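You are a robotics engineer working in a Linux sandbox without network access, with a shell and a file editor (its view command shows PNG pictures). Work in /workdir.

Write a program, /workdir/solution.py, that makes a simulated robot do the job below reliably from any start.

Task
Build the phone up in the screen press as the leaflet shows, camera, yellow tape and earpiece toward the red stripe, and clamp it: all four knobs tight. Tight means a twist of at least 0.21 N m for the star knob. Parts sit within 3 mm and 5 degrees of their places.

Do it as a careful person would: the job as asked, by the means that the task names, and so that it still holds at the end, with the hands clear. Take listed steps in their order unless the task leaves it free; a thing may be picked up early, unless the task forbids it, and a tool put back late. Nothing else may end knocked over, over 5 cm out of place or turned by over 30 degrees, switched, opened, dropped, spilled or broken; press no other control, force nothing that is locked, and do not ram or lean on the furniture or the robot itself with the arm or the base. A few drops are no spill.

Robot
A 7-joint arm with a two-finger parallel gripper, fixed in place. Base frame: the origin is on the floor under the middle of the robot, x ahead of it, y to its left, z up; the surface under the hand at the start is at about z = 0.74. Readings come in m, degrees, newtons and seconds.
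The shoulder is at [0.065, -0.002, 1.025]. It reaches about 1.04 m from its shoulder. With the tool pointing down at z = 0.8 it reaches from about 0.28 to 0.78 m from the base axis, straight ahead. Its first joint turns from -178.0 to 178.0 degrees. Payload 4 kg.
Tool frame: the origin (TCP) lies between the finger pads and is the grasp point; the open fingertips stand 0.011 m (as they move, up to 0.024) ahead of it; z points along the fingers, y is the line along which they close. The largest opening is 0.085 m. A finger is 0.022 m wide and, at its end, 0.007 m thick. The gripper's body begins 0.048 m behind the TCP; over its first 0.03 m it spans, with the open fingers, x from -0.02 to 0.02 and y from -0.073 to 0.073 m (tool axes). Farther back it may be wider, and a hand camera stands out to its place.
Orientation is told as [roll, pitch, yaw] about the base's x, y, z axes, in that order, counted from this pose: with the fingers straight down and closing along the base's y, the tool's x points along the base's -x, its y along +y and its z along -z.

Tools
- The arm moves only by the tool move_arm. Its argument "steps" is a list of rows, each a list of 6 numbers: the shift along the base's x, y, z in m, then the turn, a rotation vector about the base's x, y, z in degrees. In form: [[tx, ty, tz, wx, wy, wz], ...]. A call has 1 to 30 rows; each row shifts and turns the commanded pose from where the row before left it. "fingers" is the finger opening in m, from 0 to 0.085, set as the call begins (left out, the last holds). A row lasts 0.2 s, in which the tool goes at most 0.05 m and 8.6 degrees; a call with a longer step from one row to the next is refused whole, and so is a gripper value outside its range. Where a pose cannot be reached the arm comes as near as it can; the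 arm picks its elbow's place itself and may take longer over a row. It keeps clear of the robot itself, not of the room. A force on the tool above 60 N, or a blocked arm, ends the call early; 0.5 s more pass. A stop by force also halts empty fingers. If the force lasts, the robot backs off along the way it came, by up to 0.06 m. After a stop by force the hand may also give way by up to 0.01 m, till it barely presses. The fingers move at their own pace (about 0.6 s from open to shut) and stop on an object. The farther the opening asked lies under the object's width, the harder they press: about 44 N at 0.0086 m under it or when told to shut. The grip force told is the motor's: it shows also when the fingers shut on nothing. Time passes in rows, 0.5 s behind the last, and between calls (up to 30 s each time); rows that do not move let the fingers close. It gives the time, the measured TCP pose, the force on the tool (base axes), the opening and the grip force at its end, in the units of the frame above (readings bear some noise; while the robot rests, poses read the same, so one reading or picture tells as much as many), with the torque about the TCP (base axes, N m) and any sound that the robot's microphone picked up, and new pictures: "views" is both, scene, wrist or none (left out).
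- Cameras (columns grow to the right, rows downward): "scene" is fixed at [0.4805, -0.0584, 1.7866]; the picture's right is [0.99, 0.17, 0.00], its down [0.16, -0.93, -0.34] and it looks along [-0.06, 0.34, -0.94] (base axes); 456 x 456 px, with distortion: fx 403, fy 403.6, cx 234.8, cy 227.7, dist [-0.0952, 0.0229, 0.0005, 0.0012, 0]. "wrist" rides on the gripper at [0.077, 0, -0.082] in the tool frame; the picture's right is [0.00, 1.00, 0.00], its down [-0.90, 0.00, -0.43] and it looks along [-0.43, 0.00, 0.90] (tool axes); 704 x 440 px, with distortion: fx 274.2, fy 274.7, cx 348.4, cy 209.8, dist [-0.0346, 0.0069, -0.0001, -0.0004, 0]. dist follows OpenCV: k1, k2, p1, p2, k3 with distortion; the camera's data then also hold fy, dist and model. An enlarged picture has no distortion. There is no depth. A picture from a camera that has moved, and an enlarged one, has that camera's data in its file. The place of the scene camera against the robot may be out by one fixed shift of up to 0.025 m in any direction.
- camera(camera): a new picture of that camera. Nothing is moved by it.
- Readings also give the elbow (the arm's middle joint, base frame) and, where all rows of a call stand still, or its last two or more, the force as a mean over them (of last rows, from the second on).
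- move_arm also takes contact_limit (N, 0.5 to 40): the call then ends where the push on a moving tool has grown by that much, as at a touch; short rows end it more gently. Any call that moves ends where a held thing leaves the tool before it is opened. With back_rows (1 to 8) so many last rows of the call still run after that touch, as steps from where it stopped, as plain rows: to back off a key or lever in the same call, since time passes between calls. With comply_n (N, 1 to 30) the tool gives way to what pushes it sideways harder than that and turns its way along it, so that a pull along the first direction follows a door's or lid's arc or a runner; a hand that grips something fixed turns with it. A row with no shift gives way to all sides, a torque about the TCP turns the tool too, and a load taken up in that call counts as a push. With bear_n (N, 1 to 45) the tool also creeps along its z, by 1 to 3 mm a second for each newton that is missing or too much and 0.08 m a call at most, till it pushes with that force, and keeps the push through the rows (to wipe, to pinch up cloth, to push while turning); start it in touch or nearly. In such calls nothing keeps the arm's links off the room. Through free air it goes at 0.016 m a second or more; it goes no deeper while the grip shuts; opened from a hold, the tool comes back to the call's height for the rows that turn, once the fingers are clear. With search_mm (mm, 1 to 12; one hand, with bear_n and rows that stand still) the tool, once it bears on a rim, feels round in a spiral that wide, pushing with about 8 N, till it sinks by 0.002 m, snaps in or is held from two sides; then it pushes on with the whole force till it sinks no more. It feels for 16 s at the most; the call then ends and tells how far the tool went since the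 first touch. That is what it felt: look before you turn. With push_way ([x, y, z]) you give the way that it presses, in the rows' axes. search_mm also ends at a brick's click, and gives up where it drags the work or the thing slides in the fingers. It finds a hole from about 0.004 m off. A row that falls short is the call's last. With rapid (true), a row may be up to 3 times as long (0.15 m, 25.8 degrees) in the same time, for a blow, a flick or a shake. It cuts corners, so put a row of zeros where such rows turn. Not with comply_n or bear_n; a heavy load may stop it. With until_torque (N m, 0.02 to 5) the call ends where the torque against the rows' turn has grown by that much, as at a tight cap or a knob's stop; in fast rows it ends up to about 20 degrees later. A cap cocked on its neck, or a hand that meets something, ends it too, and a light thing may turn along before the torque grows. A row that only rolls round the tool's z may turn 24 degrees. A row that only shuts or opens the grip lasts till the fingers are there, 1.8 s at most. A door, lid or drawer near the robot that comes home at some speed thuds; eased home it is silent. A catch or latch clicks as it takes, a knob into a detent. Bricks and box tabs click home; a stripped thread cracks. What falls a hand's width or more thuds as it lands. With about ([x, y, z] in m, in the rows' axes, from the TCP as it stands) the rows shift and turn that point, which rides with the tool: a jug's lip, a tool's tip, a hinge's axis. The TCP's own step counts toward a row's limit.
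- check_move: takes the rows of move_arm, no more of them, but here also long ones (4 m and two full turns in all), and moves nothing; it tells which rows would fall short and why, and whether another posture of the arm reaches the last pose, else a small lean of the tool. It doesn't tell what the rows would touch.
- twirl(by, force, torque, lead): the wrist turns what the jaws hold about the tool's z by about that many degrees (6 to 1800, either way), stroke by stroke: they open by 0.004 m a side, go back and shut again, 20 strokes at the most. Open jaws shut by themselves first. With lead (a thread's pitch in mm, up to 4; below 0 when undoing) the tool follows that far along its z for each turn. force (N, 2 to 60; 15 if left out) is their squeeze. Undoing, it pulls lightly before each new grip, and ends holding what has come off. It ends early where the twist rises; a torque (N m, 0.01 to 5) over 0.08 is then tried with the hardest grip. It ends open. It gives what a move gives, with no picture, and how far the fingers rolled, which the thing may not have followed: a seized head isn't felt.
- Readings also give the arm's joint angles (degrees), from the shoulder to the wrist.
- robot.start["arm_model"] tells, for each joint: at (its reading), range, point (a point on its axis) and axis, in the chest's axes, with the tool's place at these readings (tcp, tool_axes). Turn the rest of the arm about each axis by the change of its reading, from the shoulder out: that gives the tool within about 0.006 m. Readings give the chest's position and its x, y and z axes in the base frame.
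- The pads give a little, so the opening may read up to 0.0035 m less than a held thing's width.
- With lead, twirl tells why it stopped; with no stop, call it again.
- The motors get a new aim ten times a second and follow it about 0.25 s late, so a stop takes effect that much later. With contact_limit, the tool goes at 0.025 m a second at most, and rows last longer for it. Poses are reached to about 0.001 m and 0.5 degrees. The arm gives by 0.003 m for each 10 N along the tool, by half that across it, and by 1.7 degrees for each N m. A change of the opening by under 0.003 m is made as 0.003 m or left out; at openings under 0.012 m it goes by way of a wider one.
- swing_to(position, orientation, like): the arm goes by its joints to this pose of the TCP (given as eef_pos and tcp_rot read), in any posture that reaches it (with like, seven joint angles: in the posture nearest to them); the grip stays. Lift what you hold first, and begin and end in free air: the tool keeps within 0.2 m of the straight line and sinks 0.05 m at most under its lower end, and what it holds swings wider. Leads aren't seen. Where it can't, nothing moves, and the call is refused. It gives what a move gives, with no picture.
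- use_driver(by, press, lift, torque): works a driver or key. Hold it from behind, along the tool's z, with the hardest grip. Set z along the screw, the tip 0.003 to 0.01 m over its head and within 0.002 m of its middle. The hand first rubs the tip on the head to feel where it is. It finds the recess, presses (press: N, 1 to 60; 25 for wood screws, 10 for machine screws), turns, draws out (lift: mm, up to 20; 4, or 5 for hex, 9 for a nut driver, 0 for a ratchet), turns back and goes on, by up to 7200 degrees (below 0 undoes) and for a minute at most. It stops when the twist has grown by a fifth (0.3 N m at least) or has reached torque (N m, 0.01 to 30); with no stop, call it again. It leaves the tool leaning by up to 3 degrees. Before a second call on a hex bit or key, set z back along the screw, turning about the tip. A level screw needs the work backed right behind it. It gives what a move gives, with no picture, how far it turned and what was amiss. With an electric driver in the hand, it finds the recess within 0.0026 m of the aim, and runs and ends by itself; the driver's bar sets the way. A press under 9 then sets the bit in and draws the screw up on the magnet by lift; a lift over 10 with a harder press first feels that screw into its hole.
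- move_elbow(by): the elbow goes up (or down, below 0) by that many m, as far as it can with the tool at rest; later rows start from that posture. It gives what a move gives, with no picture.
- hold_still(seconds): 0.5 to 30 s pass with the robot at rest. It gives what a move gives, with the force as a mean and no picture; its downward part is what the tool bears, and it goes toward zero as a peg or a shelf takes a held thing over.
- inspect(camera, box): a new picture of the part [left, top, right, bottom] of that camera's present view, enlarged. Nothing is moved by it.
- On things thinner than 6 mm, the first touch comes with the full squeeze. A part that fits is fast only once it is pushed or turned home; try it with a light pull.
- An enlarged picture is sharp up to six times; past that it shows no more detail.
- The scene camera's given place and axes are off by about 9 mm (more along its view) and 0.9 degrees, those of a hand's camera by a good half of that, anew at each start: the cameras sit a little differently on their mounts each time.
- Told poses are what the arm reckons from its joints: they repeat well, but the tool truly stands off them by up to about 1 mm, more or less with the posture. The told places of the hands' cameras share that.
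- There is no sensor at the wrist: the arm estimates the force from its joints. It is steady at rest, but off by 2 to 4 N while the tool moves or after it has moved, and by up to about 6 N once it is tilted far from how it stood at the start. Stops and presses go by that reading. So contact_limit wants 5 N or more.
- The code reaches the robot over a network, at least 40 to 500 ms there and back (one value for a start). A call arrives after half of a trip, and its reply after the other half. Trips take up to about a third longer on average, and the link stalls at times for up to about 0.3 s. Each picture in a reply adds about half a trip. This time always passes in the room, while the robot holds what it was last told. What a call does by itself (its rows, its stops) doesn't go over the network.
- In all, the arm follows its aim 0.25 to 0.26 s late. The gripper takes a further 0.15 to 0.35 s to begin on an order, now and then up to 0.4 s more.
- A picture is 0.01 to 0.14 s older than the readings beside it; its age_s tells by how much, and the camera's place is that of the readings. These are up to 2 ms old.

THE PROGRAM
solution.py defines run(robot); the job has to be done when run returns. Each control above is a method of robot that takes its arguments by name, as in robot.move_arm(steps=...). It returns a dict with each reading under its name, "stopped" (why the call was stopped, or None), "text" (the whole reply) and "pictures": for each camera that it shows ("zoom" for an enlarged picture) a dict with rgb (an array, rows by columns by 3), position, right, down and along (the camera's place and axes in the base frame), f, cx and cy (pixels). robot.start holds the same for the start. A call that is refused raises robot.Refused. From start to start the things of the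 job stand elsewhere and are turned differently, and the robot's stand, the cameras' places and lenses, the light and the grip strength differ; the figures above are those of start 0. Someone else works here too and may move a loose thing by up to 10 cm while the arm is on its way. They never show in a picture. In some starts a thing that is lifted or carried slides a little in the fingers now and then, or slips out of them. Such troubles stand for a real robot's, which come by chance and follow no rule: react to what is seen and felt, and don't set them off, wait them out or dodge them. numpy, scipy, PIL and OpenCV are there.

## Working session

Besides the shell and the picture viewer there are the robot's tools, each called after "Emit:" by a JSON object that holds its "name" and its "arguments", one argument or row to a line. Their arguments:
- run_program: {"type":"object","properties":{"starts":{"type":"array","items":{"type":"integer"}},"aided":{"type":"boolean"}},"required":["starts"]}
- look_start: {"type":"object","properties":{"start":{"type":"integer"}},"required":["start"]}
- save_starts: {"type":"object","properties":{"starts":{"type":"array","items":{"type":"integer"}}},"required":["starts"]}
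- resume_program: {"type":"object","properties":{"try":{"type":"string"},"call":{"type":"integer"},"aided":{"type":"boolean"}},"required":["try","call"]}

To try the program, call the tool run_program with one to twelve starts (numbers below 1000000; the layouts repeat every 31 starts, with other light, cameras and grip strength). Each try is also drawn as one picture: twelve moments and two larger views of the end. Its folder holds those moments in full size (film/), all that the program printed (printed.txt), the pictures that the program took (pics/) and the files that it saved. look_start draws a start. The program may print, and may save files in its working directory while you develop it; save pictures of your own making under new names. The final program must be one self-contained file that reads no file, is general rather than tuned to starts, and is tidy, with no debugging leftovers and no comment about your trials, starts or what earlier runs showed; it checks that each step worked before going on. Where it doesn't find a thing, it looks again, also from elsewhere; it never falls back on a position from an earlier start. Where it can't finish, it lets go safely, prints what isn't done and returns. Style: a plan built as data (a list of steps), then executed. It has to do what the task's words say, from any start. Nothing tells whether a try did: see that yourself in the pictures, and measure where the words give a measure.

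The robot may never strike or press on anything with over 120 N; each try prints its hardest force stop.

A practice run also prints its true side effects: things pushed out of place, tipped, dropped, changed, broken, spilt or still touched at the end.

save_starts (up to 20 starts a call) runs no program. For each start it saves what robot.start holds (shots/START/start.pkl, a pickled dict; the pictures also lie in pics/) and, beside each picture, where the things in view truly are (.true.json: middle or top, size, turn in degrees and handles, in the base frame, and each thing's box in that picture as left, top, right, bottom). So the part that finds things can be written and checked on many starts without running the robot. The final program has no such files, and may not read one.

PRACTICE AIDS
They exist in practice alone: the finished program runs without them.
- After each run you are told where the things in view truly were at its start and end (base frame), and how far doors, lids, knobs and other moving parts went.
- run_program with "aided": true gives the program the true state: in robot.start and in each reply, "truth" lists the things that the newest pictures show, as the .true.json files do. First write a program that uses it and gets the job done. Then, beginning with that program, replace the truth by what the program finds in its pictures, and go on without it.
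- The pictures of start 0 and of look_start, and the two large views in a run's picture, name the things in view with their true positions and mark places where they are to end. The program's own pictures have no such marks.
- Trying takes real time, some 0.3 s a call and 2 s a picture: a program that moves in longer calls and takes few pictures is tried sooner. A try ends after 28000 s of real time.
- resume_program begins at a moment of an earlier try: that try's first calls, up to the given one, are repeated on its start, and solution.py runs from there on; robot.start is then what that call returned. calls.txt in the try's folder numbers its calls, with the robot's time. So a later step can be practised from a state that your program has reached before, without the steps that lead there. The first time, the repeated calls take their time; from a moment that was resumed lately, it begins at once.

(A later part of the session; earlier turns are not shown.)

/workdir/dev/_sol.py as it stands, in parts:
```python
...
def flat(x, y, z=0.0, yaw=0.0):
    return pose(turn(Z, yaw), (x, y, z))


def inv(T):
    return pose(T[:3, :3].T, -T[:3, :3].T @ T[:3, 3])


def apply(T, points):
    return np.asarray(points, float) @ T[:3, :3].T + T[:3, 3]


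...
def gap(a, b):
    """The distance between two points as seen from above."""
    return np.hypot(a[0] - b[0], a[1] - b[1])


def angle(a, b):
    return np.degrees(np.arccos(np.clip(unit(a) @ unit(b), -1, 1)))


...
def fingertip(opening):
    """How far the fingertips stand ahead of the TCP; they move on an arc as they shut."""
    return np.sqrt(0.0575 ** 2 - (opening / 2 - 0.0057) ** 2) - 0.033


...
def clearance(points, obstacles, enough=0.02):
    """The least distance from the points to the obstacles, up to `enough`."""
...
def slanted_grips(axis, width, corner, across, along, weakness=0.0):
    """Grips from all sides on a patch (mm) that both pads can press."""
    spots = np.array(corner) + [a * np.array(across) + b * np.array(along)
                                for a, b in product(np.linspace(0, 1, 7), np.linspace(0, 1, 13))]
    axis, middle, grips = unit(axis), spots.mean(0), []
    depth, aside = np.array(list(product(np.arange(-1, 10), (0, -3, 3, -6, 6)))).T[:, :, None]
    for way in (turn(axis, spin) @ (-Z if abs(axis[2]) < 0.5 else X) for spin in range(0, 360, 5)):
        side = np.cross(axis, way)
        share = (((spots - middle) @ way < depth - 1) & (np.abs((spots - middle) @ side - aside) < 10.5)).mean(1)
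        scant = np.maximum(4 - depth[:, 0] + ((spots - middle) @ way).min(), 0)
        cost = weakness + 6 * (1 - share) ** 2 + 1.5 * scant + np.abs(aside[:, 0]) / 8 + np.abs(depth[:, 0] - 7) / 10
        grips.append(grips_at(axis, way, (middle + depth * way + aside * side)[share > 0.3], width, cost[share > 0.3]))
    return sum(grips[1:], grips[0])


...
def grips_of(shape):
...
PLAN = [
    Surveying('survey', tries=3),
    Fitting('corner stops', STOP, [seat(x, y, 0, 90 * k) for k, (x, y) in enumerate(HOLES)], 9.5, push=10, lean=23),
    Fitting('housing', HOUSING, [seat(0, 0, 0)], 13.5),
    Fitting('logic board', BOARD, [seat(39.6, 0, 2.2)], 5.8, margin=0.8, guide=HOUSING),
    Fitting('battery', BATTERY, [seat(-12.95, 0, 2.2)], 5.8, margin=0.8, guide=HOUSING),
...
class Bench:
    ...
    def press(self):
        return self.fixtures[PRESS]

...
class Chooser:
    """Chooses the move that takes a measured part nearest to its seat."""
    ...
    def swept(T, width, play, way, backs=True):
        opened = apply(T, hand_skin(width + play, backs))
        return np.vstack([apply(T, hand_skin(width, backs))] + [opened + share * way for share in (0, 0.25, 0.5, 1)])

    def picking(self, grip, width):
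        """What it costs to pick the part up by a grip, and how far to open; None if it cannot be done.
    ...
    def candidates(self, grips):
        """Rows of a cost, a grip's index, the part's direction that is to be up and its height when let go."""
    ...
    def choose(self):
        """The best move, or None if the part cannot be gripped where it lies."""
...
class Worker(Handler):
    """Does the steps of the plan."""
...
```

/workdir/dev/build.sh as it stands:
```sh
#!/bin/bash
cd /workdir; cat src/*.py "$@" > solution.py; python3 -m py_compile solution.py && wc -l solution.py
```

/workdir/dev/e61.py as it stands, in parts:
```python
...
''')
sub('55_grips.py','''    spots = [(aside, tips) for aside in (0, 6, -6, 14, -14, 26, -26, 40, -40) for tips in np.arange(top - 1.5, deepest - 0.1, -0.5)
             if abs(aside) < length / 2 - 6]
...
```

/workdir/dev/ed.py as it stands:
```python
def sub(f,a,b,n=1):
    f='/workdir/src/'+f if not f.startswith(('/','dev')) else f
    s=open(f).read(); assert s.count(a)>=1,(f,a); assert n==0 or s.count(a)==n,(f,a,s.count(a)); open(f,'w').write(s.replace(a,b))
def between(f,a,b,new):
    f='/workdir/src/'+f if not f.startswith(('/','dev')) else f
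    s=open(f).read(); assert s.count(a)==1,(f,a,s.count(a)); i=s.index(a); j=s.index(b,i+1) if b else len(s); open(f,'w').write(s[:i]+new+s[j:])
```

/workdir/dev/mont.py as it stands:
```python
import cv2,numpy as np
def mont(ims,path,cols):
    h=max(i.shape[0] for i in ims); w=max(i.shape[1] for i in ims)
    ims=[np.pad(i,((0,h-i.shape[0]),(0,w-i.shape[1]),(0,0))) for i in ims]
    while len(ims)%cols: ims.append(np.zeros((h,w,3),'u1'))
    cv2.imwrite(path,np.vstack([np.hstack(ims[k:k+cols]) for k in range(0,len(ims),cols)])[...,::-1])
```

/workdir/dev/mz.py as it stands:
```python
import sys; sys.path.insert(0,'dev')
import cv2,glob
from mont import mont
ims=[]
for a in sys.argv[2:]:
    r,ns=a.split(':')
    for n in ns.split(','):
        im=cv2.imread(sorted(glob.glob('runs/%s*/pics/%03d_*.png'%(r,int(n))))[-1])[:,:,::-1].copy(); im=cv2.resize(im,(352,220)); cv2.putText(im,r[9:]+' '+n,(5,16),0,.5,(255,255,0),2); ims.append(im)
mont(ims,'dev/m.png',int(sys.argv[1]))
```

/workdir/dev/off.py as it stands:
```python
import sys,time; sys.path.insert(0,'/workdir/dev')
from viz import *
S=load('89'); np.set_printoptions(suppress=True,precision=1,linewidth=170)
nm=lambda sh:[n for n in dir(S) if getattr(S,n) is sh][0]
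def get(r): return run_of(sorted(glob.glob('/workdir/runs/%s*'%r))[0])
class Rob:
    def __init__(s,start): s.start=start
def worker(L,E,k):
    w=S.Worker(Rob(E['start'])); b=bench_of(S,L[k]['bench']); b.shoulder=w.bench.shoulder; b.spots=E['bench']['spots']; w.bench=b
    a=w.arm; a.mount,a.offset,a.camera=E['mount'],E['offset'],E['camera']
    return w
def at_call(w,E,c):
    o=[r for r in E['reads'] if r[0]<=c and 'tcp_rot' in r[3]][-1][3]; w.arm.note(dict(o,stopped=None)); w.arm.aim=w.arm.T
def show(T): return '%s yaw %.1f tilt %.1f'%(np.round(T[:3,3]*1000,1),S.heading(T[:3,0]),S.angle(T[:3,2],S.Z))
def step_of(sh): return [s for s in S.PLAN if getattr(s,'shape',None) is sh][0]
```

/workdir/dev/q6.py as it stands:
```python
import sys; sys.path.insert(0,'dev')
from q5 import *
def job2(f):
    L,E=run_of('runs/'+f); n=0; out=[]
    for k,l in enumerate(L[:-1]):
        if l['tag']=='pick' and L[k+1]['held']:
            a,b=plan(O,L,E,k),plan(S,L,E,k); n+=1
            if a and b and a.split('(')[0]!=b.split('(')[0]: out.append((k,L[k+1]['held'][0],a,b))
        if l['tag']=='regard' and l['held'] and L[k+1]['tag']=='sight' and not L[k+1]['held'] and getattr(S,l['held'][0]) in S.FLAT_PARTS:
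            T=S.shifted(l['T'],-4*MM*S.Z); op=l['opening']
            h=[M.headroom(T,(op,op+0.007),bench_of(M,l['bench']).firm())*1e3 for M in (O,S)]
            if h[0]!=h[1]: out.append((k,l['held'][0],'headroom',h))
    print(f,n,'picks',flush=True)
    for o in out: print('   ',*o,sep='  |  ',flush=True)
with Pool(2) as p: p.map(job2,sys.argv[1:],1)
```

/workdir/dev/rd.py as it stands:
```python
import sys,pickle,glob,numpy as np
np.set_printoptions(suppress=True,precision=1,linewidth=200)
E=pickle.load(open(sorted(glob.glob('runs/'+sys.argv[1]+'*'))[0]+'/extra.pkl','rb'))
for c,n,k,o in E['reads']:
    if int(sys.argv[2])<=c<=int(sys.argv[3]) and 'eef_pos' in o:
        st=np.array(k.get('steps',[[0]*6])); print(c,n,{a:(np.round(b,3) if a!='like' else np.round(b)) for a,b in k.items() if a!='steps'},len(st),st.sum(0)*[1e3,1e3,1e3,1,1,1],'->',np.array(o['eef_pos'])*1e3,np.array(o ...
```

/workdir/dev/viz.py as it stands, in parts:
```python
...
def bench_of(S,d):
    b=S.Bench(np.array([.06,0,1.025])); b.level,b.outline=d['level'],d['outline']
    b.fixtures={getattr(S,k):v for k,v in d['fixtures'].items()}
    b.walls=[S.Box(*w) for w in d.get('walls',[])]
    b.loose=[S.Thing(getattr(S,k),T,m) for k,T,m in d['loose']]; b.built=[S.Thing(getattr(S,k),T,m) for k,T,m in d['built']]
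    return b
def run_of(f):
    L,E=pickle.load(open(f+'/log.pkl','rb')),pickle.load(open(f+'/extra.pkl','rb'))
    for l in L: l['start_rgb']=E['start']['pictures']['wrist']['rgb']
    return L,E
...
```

View /workdir/dev/m.png

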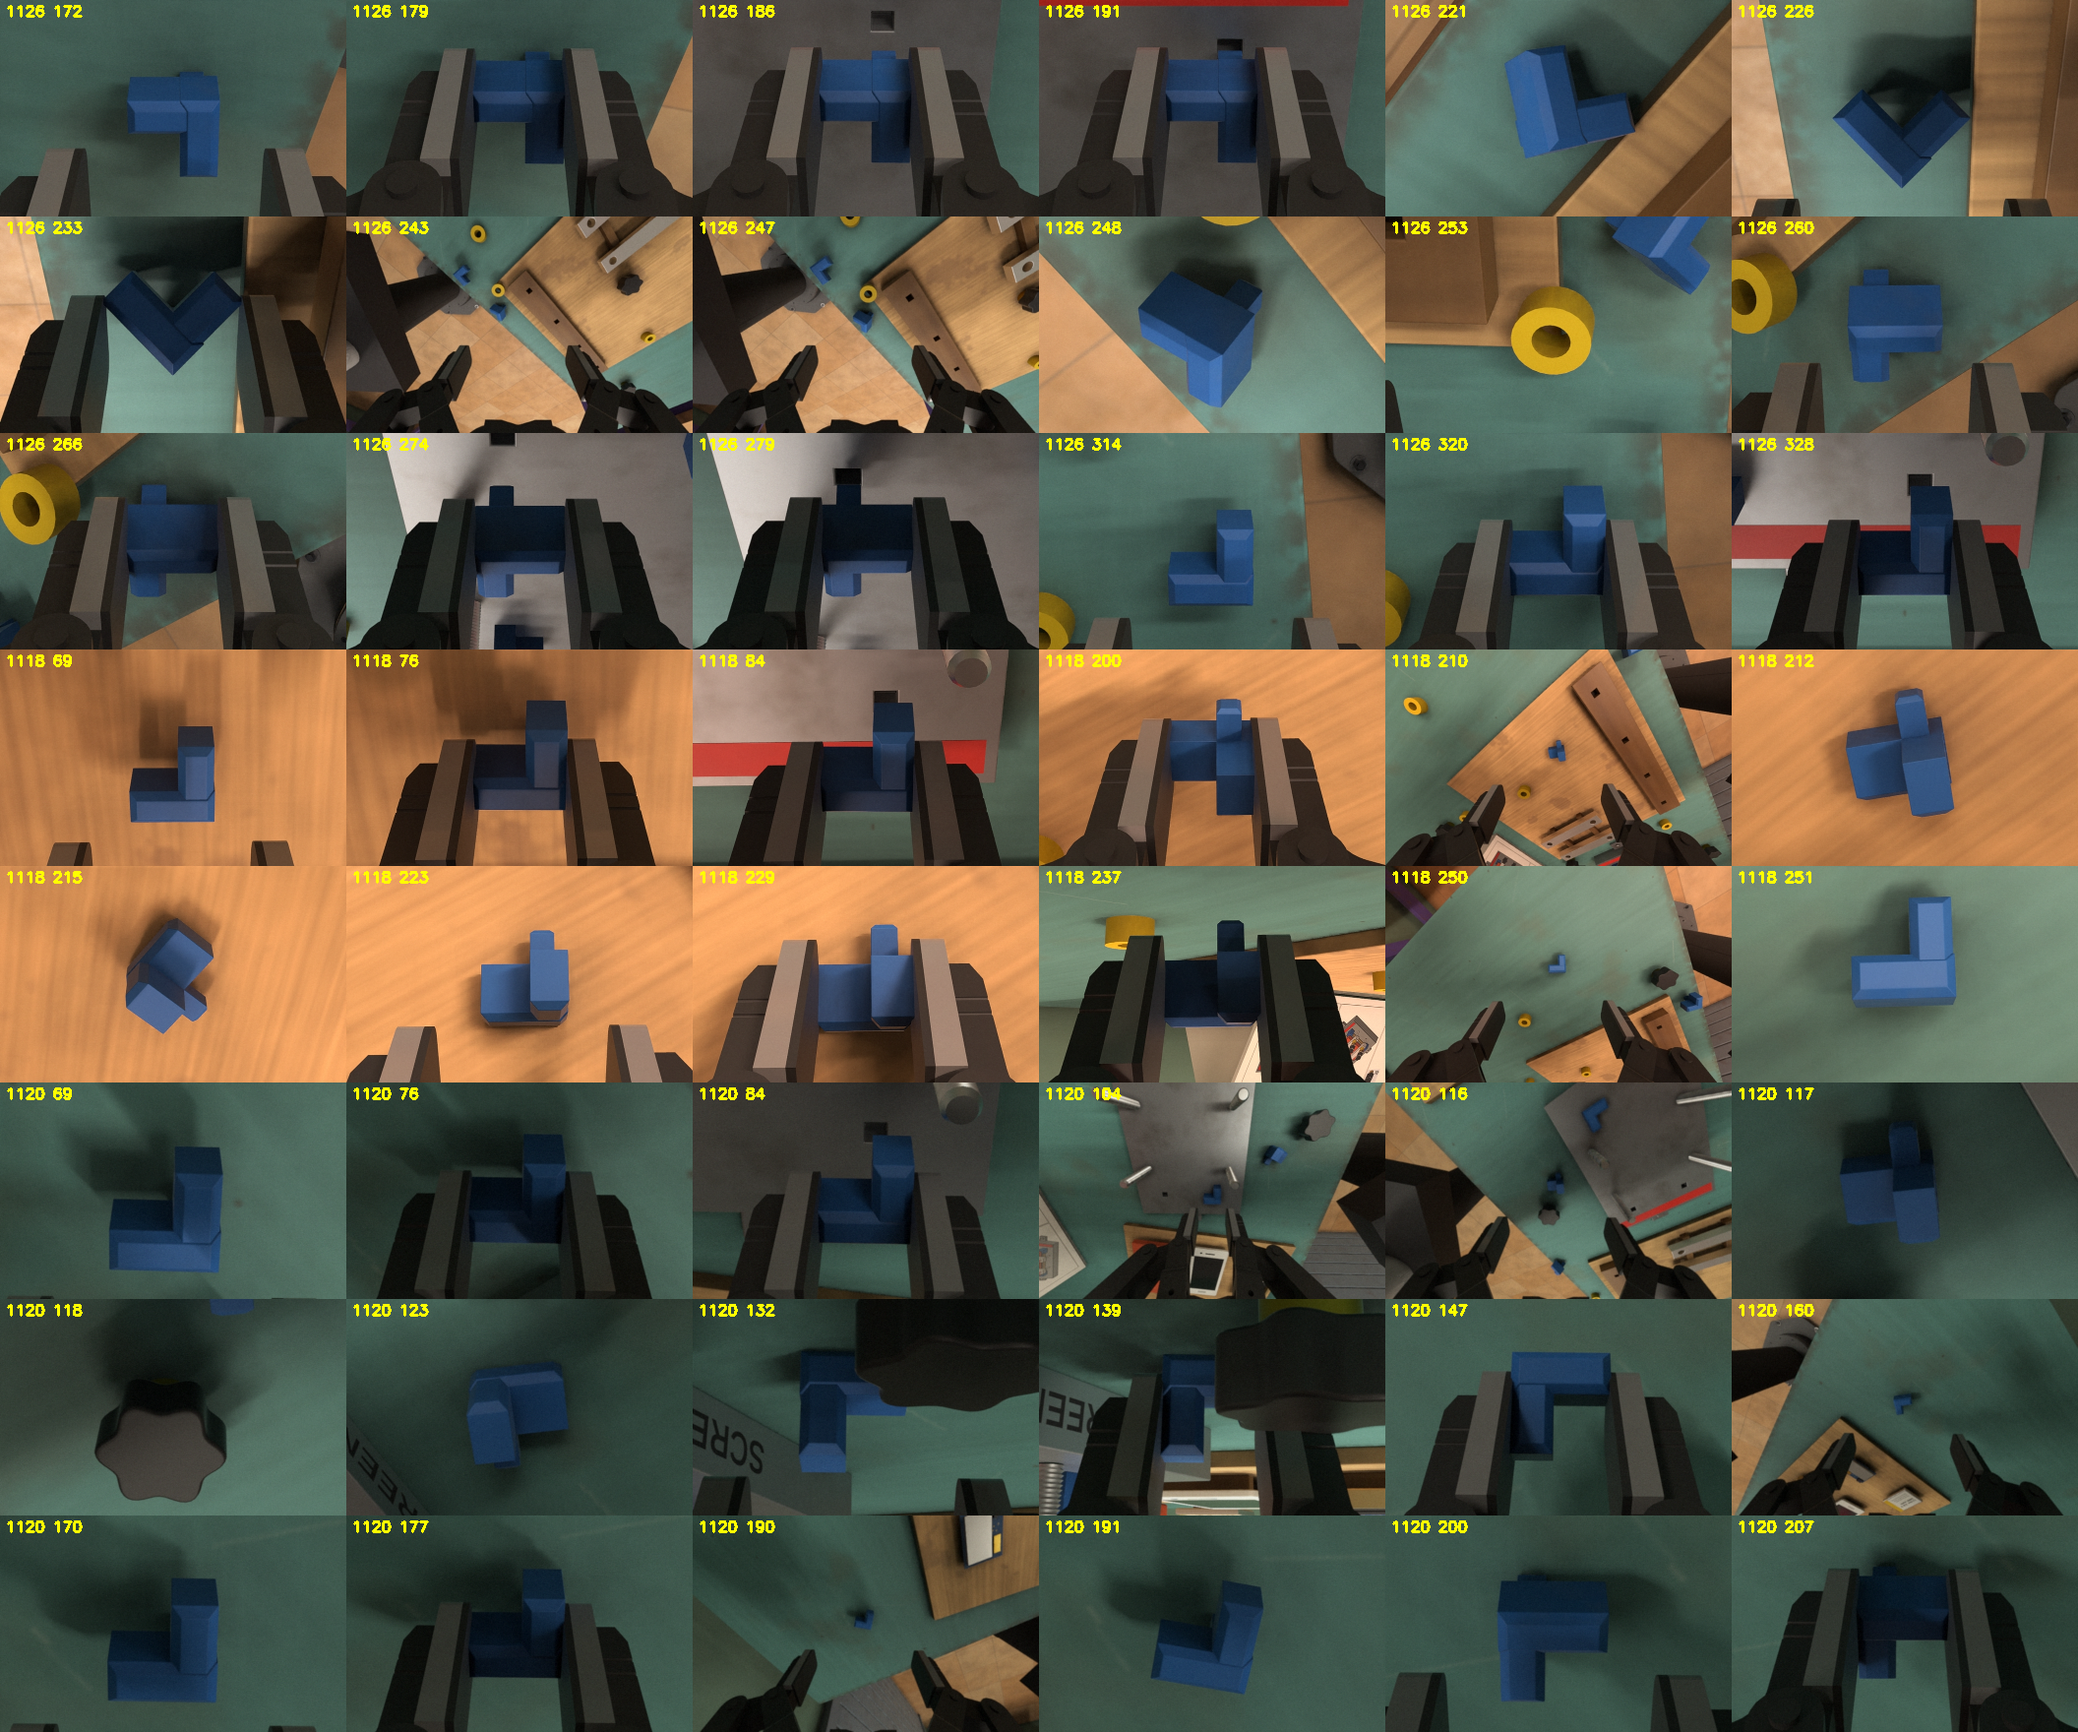

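```bash
cd /workdir; cat > dev/q8.py <<'E'
import sys; sys.path.insert(0,'dev')
from q5 import *
L,E=run_of('runs/066_start1064'); k=51
L[k]['bench']['outline']=(S.flat(0.6,0),np.array([1.,1.])) if len(L[k]['bench']['outline'])!=2 else L[k]['bench']['outline']
w=worker(L,E,k); b=w.bench; th=[t for t in b.loose if t.shape is S.STOP and t.measured]; th=min(th,key=lambda t:S.gap(t.middle,np.array([.44,.08,0])))
c=S.Chooser(w.arm.chain,b,th,step_of(S.STOP)); G=S.grips_of(S.STOP); seen=set(); out=[]
for cost,kk,*up,h in c.candidates(G):
    kk=int(kk)
    if kk in seen: continue
    seen.add(kk); p=c.picking(G.poses[kk],G.widths[kk])
    if p:
        T=th.T@G.poses[kk]; pts=c.swept(T,G.widths[kk],p[1],-S.APPROACH*T[:3,2])
        corner=S.apply(S.inv(G.poses[kk]),np.array([[15,-6,0],[15,-6,12]])*1e-3)*1e3-[0,0,S.fingertip(G.widths[kk])*1e3]
        out.append((round(cost+p[0],2),round(cost,2),round(G.weakness[kk],2),round(G.widths[kk]*1e3),round(S.angle(T[:3,2],-S.Z)),round(S.clearance(pts,c.firm)*1e3,1),corner[:,[0,2]].ravel()))
print(len(out))
for o in sorted(out,key=lambda o:o[0])[:12]: print(*o)
print()
for o in sorted(out,key=lambda o:o[2])[:12]: print(*o)
E
python3 dev/q8.py; python3 dev/rd.py 066_start1064 190 200 | cut -c1-200; sed -n '/^22[6-9] \|^23[0-9] \|^24[0-3] /p' runs/078_start1126/calls.txt; python3 dev/mz.py 3 066_start1064:196 078_start1126:233,243
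```

```text
26
21.62 16.04 4.93 30 13 -1.5 [ 3.   6.2  9.  -4.2]
21.62 16.04 4.93 30 13 -1.5 [-3.   6.2 -9.  -4.2]
21.7 15.96 4.68 30 8 -1.6 [-0.4  5.9  6.4 -3.9]
21.7 15.96 4.68 30 8 -1.6 [ 0.4  5.9 -6.4 -3.9]
22.09 16.19 4.78 30 3 -1.7 [-3.9  5.6  3.9 -3.6]
22.09 16.19 4.78 30 3 -1.7 [ 3.9  5.6 -3.9 -3.6]
22.23 16.12 5.16 30 3 -1.8 [ 6.9  5.6 -0.9 -3.6]
22.23 16.12 5.16 30 3 -1.8 [-6.9  5.6  0.9 -3.6]
22.24 16.72 5.05 30 8 -1.5 [-2.6  5.9 -9.4 -3.9]
22.24 16.72 5.05 30 8 -1.5 [ 2.6  5.9  9.4 -3.9]
22.62 16.3 5.53 30 3 -1.9 [-9.9  5.6 -2.1 -3.6]
22.62 16.3 5.53 30 3 -1.9 [ 9.9  5.6  2.1 -3.6]

21.7 15.96 4.68 30 8 -1.6 [-0.4  5.9  6.4 -3.9]
21.7 15.96 4.68 30 8 -1.6 [ 0.4  5.9 -6.4 -3.9]
22.09 16.19 4.78 30 3 -1.7 [-3.9  5.6  3.9 -3.6]
22.09 16.19 4.78 30 3 -1.7 [ 3.9  5.6 -3.9 -3.6]
21.62 16.04 4.93 30 13 -1.5 [ 3.   6.2  9.  -4.2]
21.62 16.04 4.93 30 13 -1.5 [-3.   6.2 -9.  -4.2]
22.24 16.72 5.05 30 8 -1.5 [-2.6  5.9 -9.4 -3.9]
22.24 16.72 5.05 30 8 -1.5 [ 2.6  5.9  9.4 -3.9]
22.23 16.12 5.16 30 3 -1.8 [ 6.9  5.6 -0.9 -3.6]
22.23 16.12 5.16 30 3 -1.8 [-6.9  5.6  0.9 -3.6]
22.7 17.01 5.16 30 3 -1.6 [ 0.9  5.6 -6.9 -3.6]
22.7 17.01 5.16 30 3 -1.6 [-0.9  5.6  6.9 -3.6]
191 move_arm {'contact_limit': np.int64(10)} 4 [  2.6  -2.5 -24.8  -0.   -0.   -0.1] -> [435.7  87.2 783.8] [ -0.2  -7.7 -47.1] [0.5, -0.9, 2.3] None 
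192 move_arm {'contact_limit': np.int64(8)} 7 [ 0.9 -1.  -9.9 -0.   0.  -0. ] -> [435.9  85.4 773.9] [ -0.2  -7.7 -47.1] [1.2, -1.9, 3.5] None 
193 move_arm {'fingers': np.float64(0.026)} 2 [0. 0. 0. 0. 0. 0.] -> [436.2  85.8 774. ] [ -0.1  -7.8 -47.1] [2.1, -0.4, 1.3] None 
194 move_arm {} 1 [0. 0. 0. 0. 0. 0.] -> [436.5  85.9 774.1] [ -0.1  -7.7 -47.2] [1.8, -0.6, 1.3] None 
195 hold_still {'seconds': np.float64(0.6)} 1 [0. 0. 0. 0. 0. 0.] -> [436.5  85.9 774.1] [ -0.1  -7.7 -47.2] [1.7, -0.5, 1.3] None 
197 move_arm {'contact_limit': np.int64(20)} 5 [ 0.  0. 12.  0.  0.  0.] -> [436.8  85.7 785.6] [ -0.1  -7.7 -47.2] [0.7, -0.9, -0.1] None 
198 move_arm {} 3 [ 0.  0. 18.  0.  0.  0.] -> [436.   85.9 803.9] [ -0.1  -7.7 -47.2] [1.3, -1.7, -1.5] None 
199 swing_to {'position': array([0.4, 0.1, 0.9]), 'orientation': array([ -0.1,  -7.7, -47.2]), 'like': array([ 19.,  23.,   0., 117.,  12.,  37., 105.])} 1 [0. 0. 0. 0. 0. 0.] -> [436.6  85.8 864.5] [
200 swing_to {'position': array([0.6, 0.1, 0.9]), 'orientation': array([ -26.9,   22.2, -178.8]), 'like': array([ -8.,  33.,   0., 111., -62.,  34.,  67.])} 1 [0. 0. 0. 0. 0. 0.] -> [571.4  87.4 864.3
226 407.2 s inspect
227 409.1 s move_arm
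228 411.0 s move_arm
229 412.4 s move_arm
230 413.3 s move_arm
231 414.5 s hold_still
232 414.6 s inspect
233 416.4 s move_arm
234 417.6 s move_arm
235 419.6 s swing_to
236 424.6 s swing_to
237 425.8 s swing_to
238 427.0 s hold_still
239 427.1 s inspect
240 427.4 s inspect
241 429.5 s move_arm
242 431.7 s move_arm
243 433.7 s move_armTraceback (most recent call last):
  File "/workdir/dev/mz.py", line 8, in <module>
    im=cv2.imread(sorted(glob.glob('runs/%s*/pics/%03d_*.png'%(r,int(n))))[-1])[:,:,::-1].copy(); im=cv2.resize(im,(352,220)); cv2.putText(im,r[9:]+' '+n,(5,16),0,.5,(255,255,0),2); ims.append(im)
                  ~~~~~~~~~~~~~~~~~~~~~~~~~~~~~~~~~~~~~~~~~~~~~~~~~~~~~~~~^^^^
IndexError: list index out of range
```

```bash
cd /workdir; cp dev/_sol.py dev/_old.py; cd dev; cat > e4.py <<'E'
from ed import *
sub('55_grips.py','''        share = (((spots - middle) @ way < depth - 1) & (np.abs((spots - middle) @ side - aside) < 10.5)).mean(1)
        scant = np.maximum(4 - depth[:, 0] + ((spots - middle) @ way).min(), 0)
        cost = weakness + 6 * (1 - share) ** 2 + 1.5 * scant + np.abs(aside[:, 0]) / 8 + np.abs(depth[:, 0] - 7) / 10
''','''        inward, outward = depth - (spots - middle) @ way, np.abs((spots - middle) @ side - aside)
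        share = ((inward > 1) & (outward < 10.5)).mean(1)
        scant = np.maximum(4 - inward.max(1), 0)
        cornered = np.maximum((outward - inward).min(1), 0)
        cost = (weakness + 6 * (1 - share) ** 2 + 1.5 * scant + cornered / 3
                + np.abs(aside[:, 0]) / 8 + np.abs(depth[:, 0] - 7) / 10)
''')
sub('55_grips.py','''    """Grips from all sides on a patch (mm) that both pads can press."""''','''    """Grips from all sides on a patch (mm) that both pads can press. A hold with the pads' ends or corners is weak."""''')
E
python3 e4.py; cd ..; export OMP_NUM_THREADS=1 OPENBLAS_NUM_THREADS=1; python3 dev/q8.py | head -8; python3 dev/q6.py $(cd runs; ls -d 077_start111[3457] 074_start5[78] 075_start1107 072_start166); awk 'length>120' src/*.py
```

```text
26
22.18 16.28 4.87 30 3 -1.7 [-3.9  5.6  3.9 -3.6]
22.18 16.28 4.87 30 3 -1.7 [ 3.9  5.6 -3.9 -3.6]
22.23 16.12 5.16 30 3 -1.8 [-6.9  5.6  0.9 -3.6]
22.23 16.12 5.16 30 3 -1.8 [ 6.9  5.6 -0.9 -3.6]
22.54 16.81 5.52 30 8 -1.6 [-0.4  5.9  6.4 -3.9]
22.54 16.81 5.52 30 8 -1.6 [ 0.4  5.9 -6.4 -3.9]
22.62 16.3 5.53 30 3 -1.9 [ 9.9  5.6  2.1 -3.6]
072_start166 25 picks
     |  37  |  STOP  |  w30+12 28>15 seat mov 8.0 (3s)  |  w30+12 23>20 seat mov 8.0 (3s)
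     |  76  |  STOP  |  w30+6 28>15 seat mov 8.0 (4s)  |  w30+6 23>20 seat mov 8.0 (4s)
074_start57 22 picks
     |  66  |  STOP  |  w21+12  0> 0 seat mov 8.0 (2s)  |  w21+12  0> 0 seat mov 7.6 (2s)
074_start58 22 picks
     |  21  |  STOP  |  w21+12  0> 0 seat mov 8.0 (3s)  |  w21+12  0> 0 seat mov 6.6 (3s)
     |  78  |  STOP  |  w30+12 28>15 seat mov 8.0 (1s)  |  w30+12 23>20 seat mov 8.0 (1s)
077_start1113 23 picks
075_start1107 22 picks
     |  30  |  STOP  |  w30+12 28>15 seat mov 8.0 (2s)  |  w30+12 23>20 seat mov 8.0 (2s)
     |  55  |  STOP  |  w30+12 28>15 seat mov 8.0 (2s)  |  w30+12 23>20 seat mov 8.0 (2s)
     |  81  |  STOP  |  w30+12 28>15 seat mov 8.0 (1s)  |  w30+12 23>20 seat mov 8.0 (1s)
     |  245  |  SPACER  |  w19+12  0> 0 seat mov 7.8 (1s)  |  w19+12  0> 0 seat mov 8.0 (1s)
077_start1114 21 picks
077_start1115 28 picks
     |  17  |  STOP  |  w30+12 28>15 seat mov 8.0 (3s)  |  w30+12 23>20 seat mov 8.0 (3s)
     |  96  |  STOP  |  w30+12 28>15 seat mov 8.0 (1s)  |  w30+12 23>20 seat mov 8.0 (2s)
077_start1117 23 picks
     |  65  |  STOP  |  w30+12 28>15 seat mov 8.0 (1s)  |  w30+12 23>20 seat mov 8.0 (1s)
```

```bash
cd /workdir; cat src/00_head.py src/90_run.py; grep -n '#' src/*.py | grep -v -- '# -----' | cut -c1-170; grep -n -i 'print(\|open(\|pickle\|debug\|todo' src/*.py | cut -c1-150
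```

```text
"""Build the phone up in the screen press and clamp it.

The job is a list of steps (PLAN). Every step finds its part with the hand camera, fits a
model of it to the pictures, grips it, measures how it sits in the fingers, sets it in and
looks at the result. A part that cannot be set in as it lies is first set down another way
round, or drawn into the open; one that is lost is looked for again.

Lengths are in metres and angles in degrees; shapes are given in mm. A pose is a 4 x 4 matrix.
"""
from collections import Counter
from contextlib import suppress
from dataclasses import dataclass, field, replace
from functools import lru_cache
from itertools import product

import cv2
import numpy as np
from scipy.optimize import least_squares
from scipy.spatial import ConvexHull
from scipy.spatial.transform import Rotation

MM = 0.001
X, Y, Z = np.eye(3)
TABLE_LEVEL, REACH = 0.74, 0.98


class Trouble(Exception):
    """A step did not work out."""


class Slip(Trouble):
    """The part has left the fingers."""


class Blocked(Trouble):
    """The arm cannot get to a place."""


class Hopeless(Trouble):
    """Trying again would not help."""


def run(robot):
    """Work through the plan. Whatever stops it, the hand lets go and goes clear."""
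    worker, steps = Worker(robot), list(PLAN)
    try:
        while steps:
            worker.do(steps[0])
            print('done:', steps.pop(0).name)
    except Exception as trouble:
        print(f'stopped: {trouble!r}')
        print('not done:', ', '.join(step.name for step in steps))
    worker.retire()
src/30_models.py:8:# The press has its origin in the middle of its top, and x toward the red stripe.
src/30_models.py:20:# The tray, the rack and the leaflet have their origin on the table.
src/30_models.py:44:# A corner stop has its origin at the root of its peg, and its arms along x and y.
src/30_models.py:50:# The other parts have their origin in the middle of their underside.
src/45_recognise.py:6:# The ways in which a part rests on a level top: which of its directions is up, and how
src/45_recognise.py:7:# many times, as a rule, it must be set down anew before it can be built in.
src/60_bench.py:6:BLOBS = {STOP: (6, 110, 1400), KNOB: (10, 190, 1900), SPACER: (3, 130, 1100)}  # thickness and areas, in mm
src/60_bench.py:182:            if shape is KNOB:  # what shows beyond the table's edge may be as dark as a knob
src/70_find.py:33:            print(f'looking for a part: {trouble}')
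src/80_work.py:367:                print(f'{step.name}: {trouble}; trying again')
src/80_work.py:404:                print(f'{step.name}: {trouble}; trying again')
src/80_work.py:420:                print(f'{step.name}: {trouble}; trying again')
src/80_work.py:428:            print(f'going clear: {trouble}')
src/90_run.py:7:            print('done:', steps.pop(0).name)
src/90_run.py:9:        print(f'stopped: {trouble!r}')
src/90_run.py:10:        print('not done:', ', '.join(step.name for step in steps))
```

```bash
cd /workdir; cat > dev/q9.py <<'E'
import sys; sys.path.insert(0,'dev')
from q5 import *
for f,k in (('075_start1107',30),('075_start1107',55),('077_start1115',17),('074_start58',37),('074_start58',21)):
  L,E=run_of('runs/'+f)
  for M in (O,S):
    w=M.Worker(Rob(E['start'])); b=bench_of(M,L[k]['bench']); b.shoulder=w.bench.shoulder; b.spots=E['bench']['spots']
    p=(L[k+1]['T']@L[k+1]['held'][1])[:3,3]
    th=min([t for t in b.loose if t.shape is M.STOP],key=lambda t:np.linalg.norm(t.T[:3,3]-p))
    c=M.Chooser(w.arm.chain,b,th,M.PLAN[1]); m=c.choose()
    for g,name in ((m.grip,M.__name__),)+(((S.inv(L[k+1]['held'][1]),'ran'),) if M is S else ()):
        corner=S.apply(S.inv(g),np.array([[15,-6,0],[15,-6,12]])*1e-3)*1e3-[0,0,S.fingertip(m.width)*1e3]
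        print(f,k,name,round(m.width*1e3),corner[:,[0,2]].ravel(),'seat room',round(M.clearance(c.swept(m.goal@g,m.width,M.NARROW_PLAY,0.03*M.Z),c.firm)*1e3,1))
E
python3 dev/q9.py
```

```text
075_start1107 30 _old 30 [-4.4  5.8 -7.6 -5.8] seat room 1.6
075_start1107 30 _sol 30 [-0.9  5.6 -5.1 -5.6] seat room 1.2
075_start1107 30 ran 30 [ 8.   4.9  3.9 -6.4] seat room -1.1
075_start1107 55 _old 30 [-4.4  5.8 -7.6 -5.8] seat room 1.6
075_start1107 55 _sol 30 [-0.9  5.6 -5.1 -5.6] seat room 1.2
075_start1107 55 ran 30 [ 8.6  5.3  4.5 -5.9] seat room -1.0
077_start1115 17 _old 30 [-4.4  5.8 -7.6 -5.8] seat room 1.6
077_start1115 17 _sol 30 [-0.9  5.6 -5.1 -5.6] seat room 1.2
077_start1115 17 ran 30 [ 8.3  4.9  4.2 -6.4] seat room -1.1
074_start58 37 _old 21 [-20.4  11.1 -23.5  -0.5] seat room 2.6
074_start58 37 _sol 21 [-20.4  11.1 -23.5  -0.5] seat room 2.6
074_start58 37 ran 21 [ 8.2  4.3  4.  -6.9] seat room 1.7
074_start58 21 _old 21 [ -4.5   2.   -4.5 -10. ] seat room 2.0
074_start58 21 _sol 21 [-16.5   2.  -16.5 -10. ] seat room 2.0
074_start58 21 ran 21 [-4.3  2.4 -4.3 -9.6] seat room -1.4
```

```bash
cd /workdir; dev/build.sh; python3 -c "import ast;ast.parse(open('solution.py').read())"; grep -c "pickle" solution.py; cp -r src old/src_080; cp solution.py old/solution_080.py; diff old/solution_078.py solution.py
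```

```text
2584 solution.py
0
1273c1273
<     """Grips from all sides on a patch (mm) that both pads can press."""
---
>     """Grips from all sides on a patch (mm) that both pads can press. A hold with the pads' ends or corners is weak."""
1280,1282c1280,1285
<         share = (((spots - middle) @ way < depth - 1) & (np.abs((spots - middle) @ side - aside) < 10.5)).mean(1)
<         scant = np.maximum(4 - depth[:, 0] + ((spots - middle) @ way).min(), 0)
<         cost = weakness + 6 * (1 - share) ** 2 + 1.5 * scant + np.abs(aside[:, 0]) / 8 + np.abs(depth[:, 0] - 7) / 10
---
>         inward, outward = depth - (spots - middle) @ way, np.abs((spots - middle) @ side - aside)
>         share = ((inward > 1) & (outward < 10.5)).mean(1)
>         scant = np.maximum(4 - inward.max(1), 0)
>         cornered = np.maximum((outward - inward).min(1), 0)
>         cost = (weakness + 6 * (1 - share) ** 2 + 1.5 * scant + cornered / 3
>                 + np.abs(aside[:, 0]) / 8 + np.abs(depth[:, 0] - 7) / 10)
```

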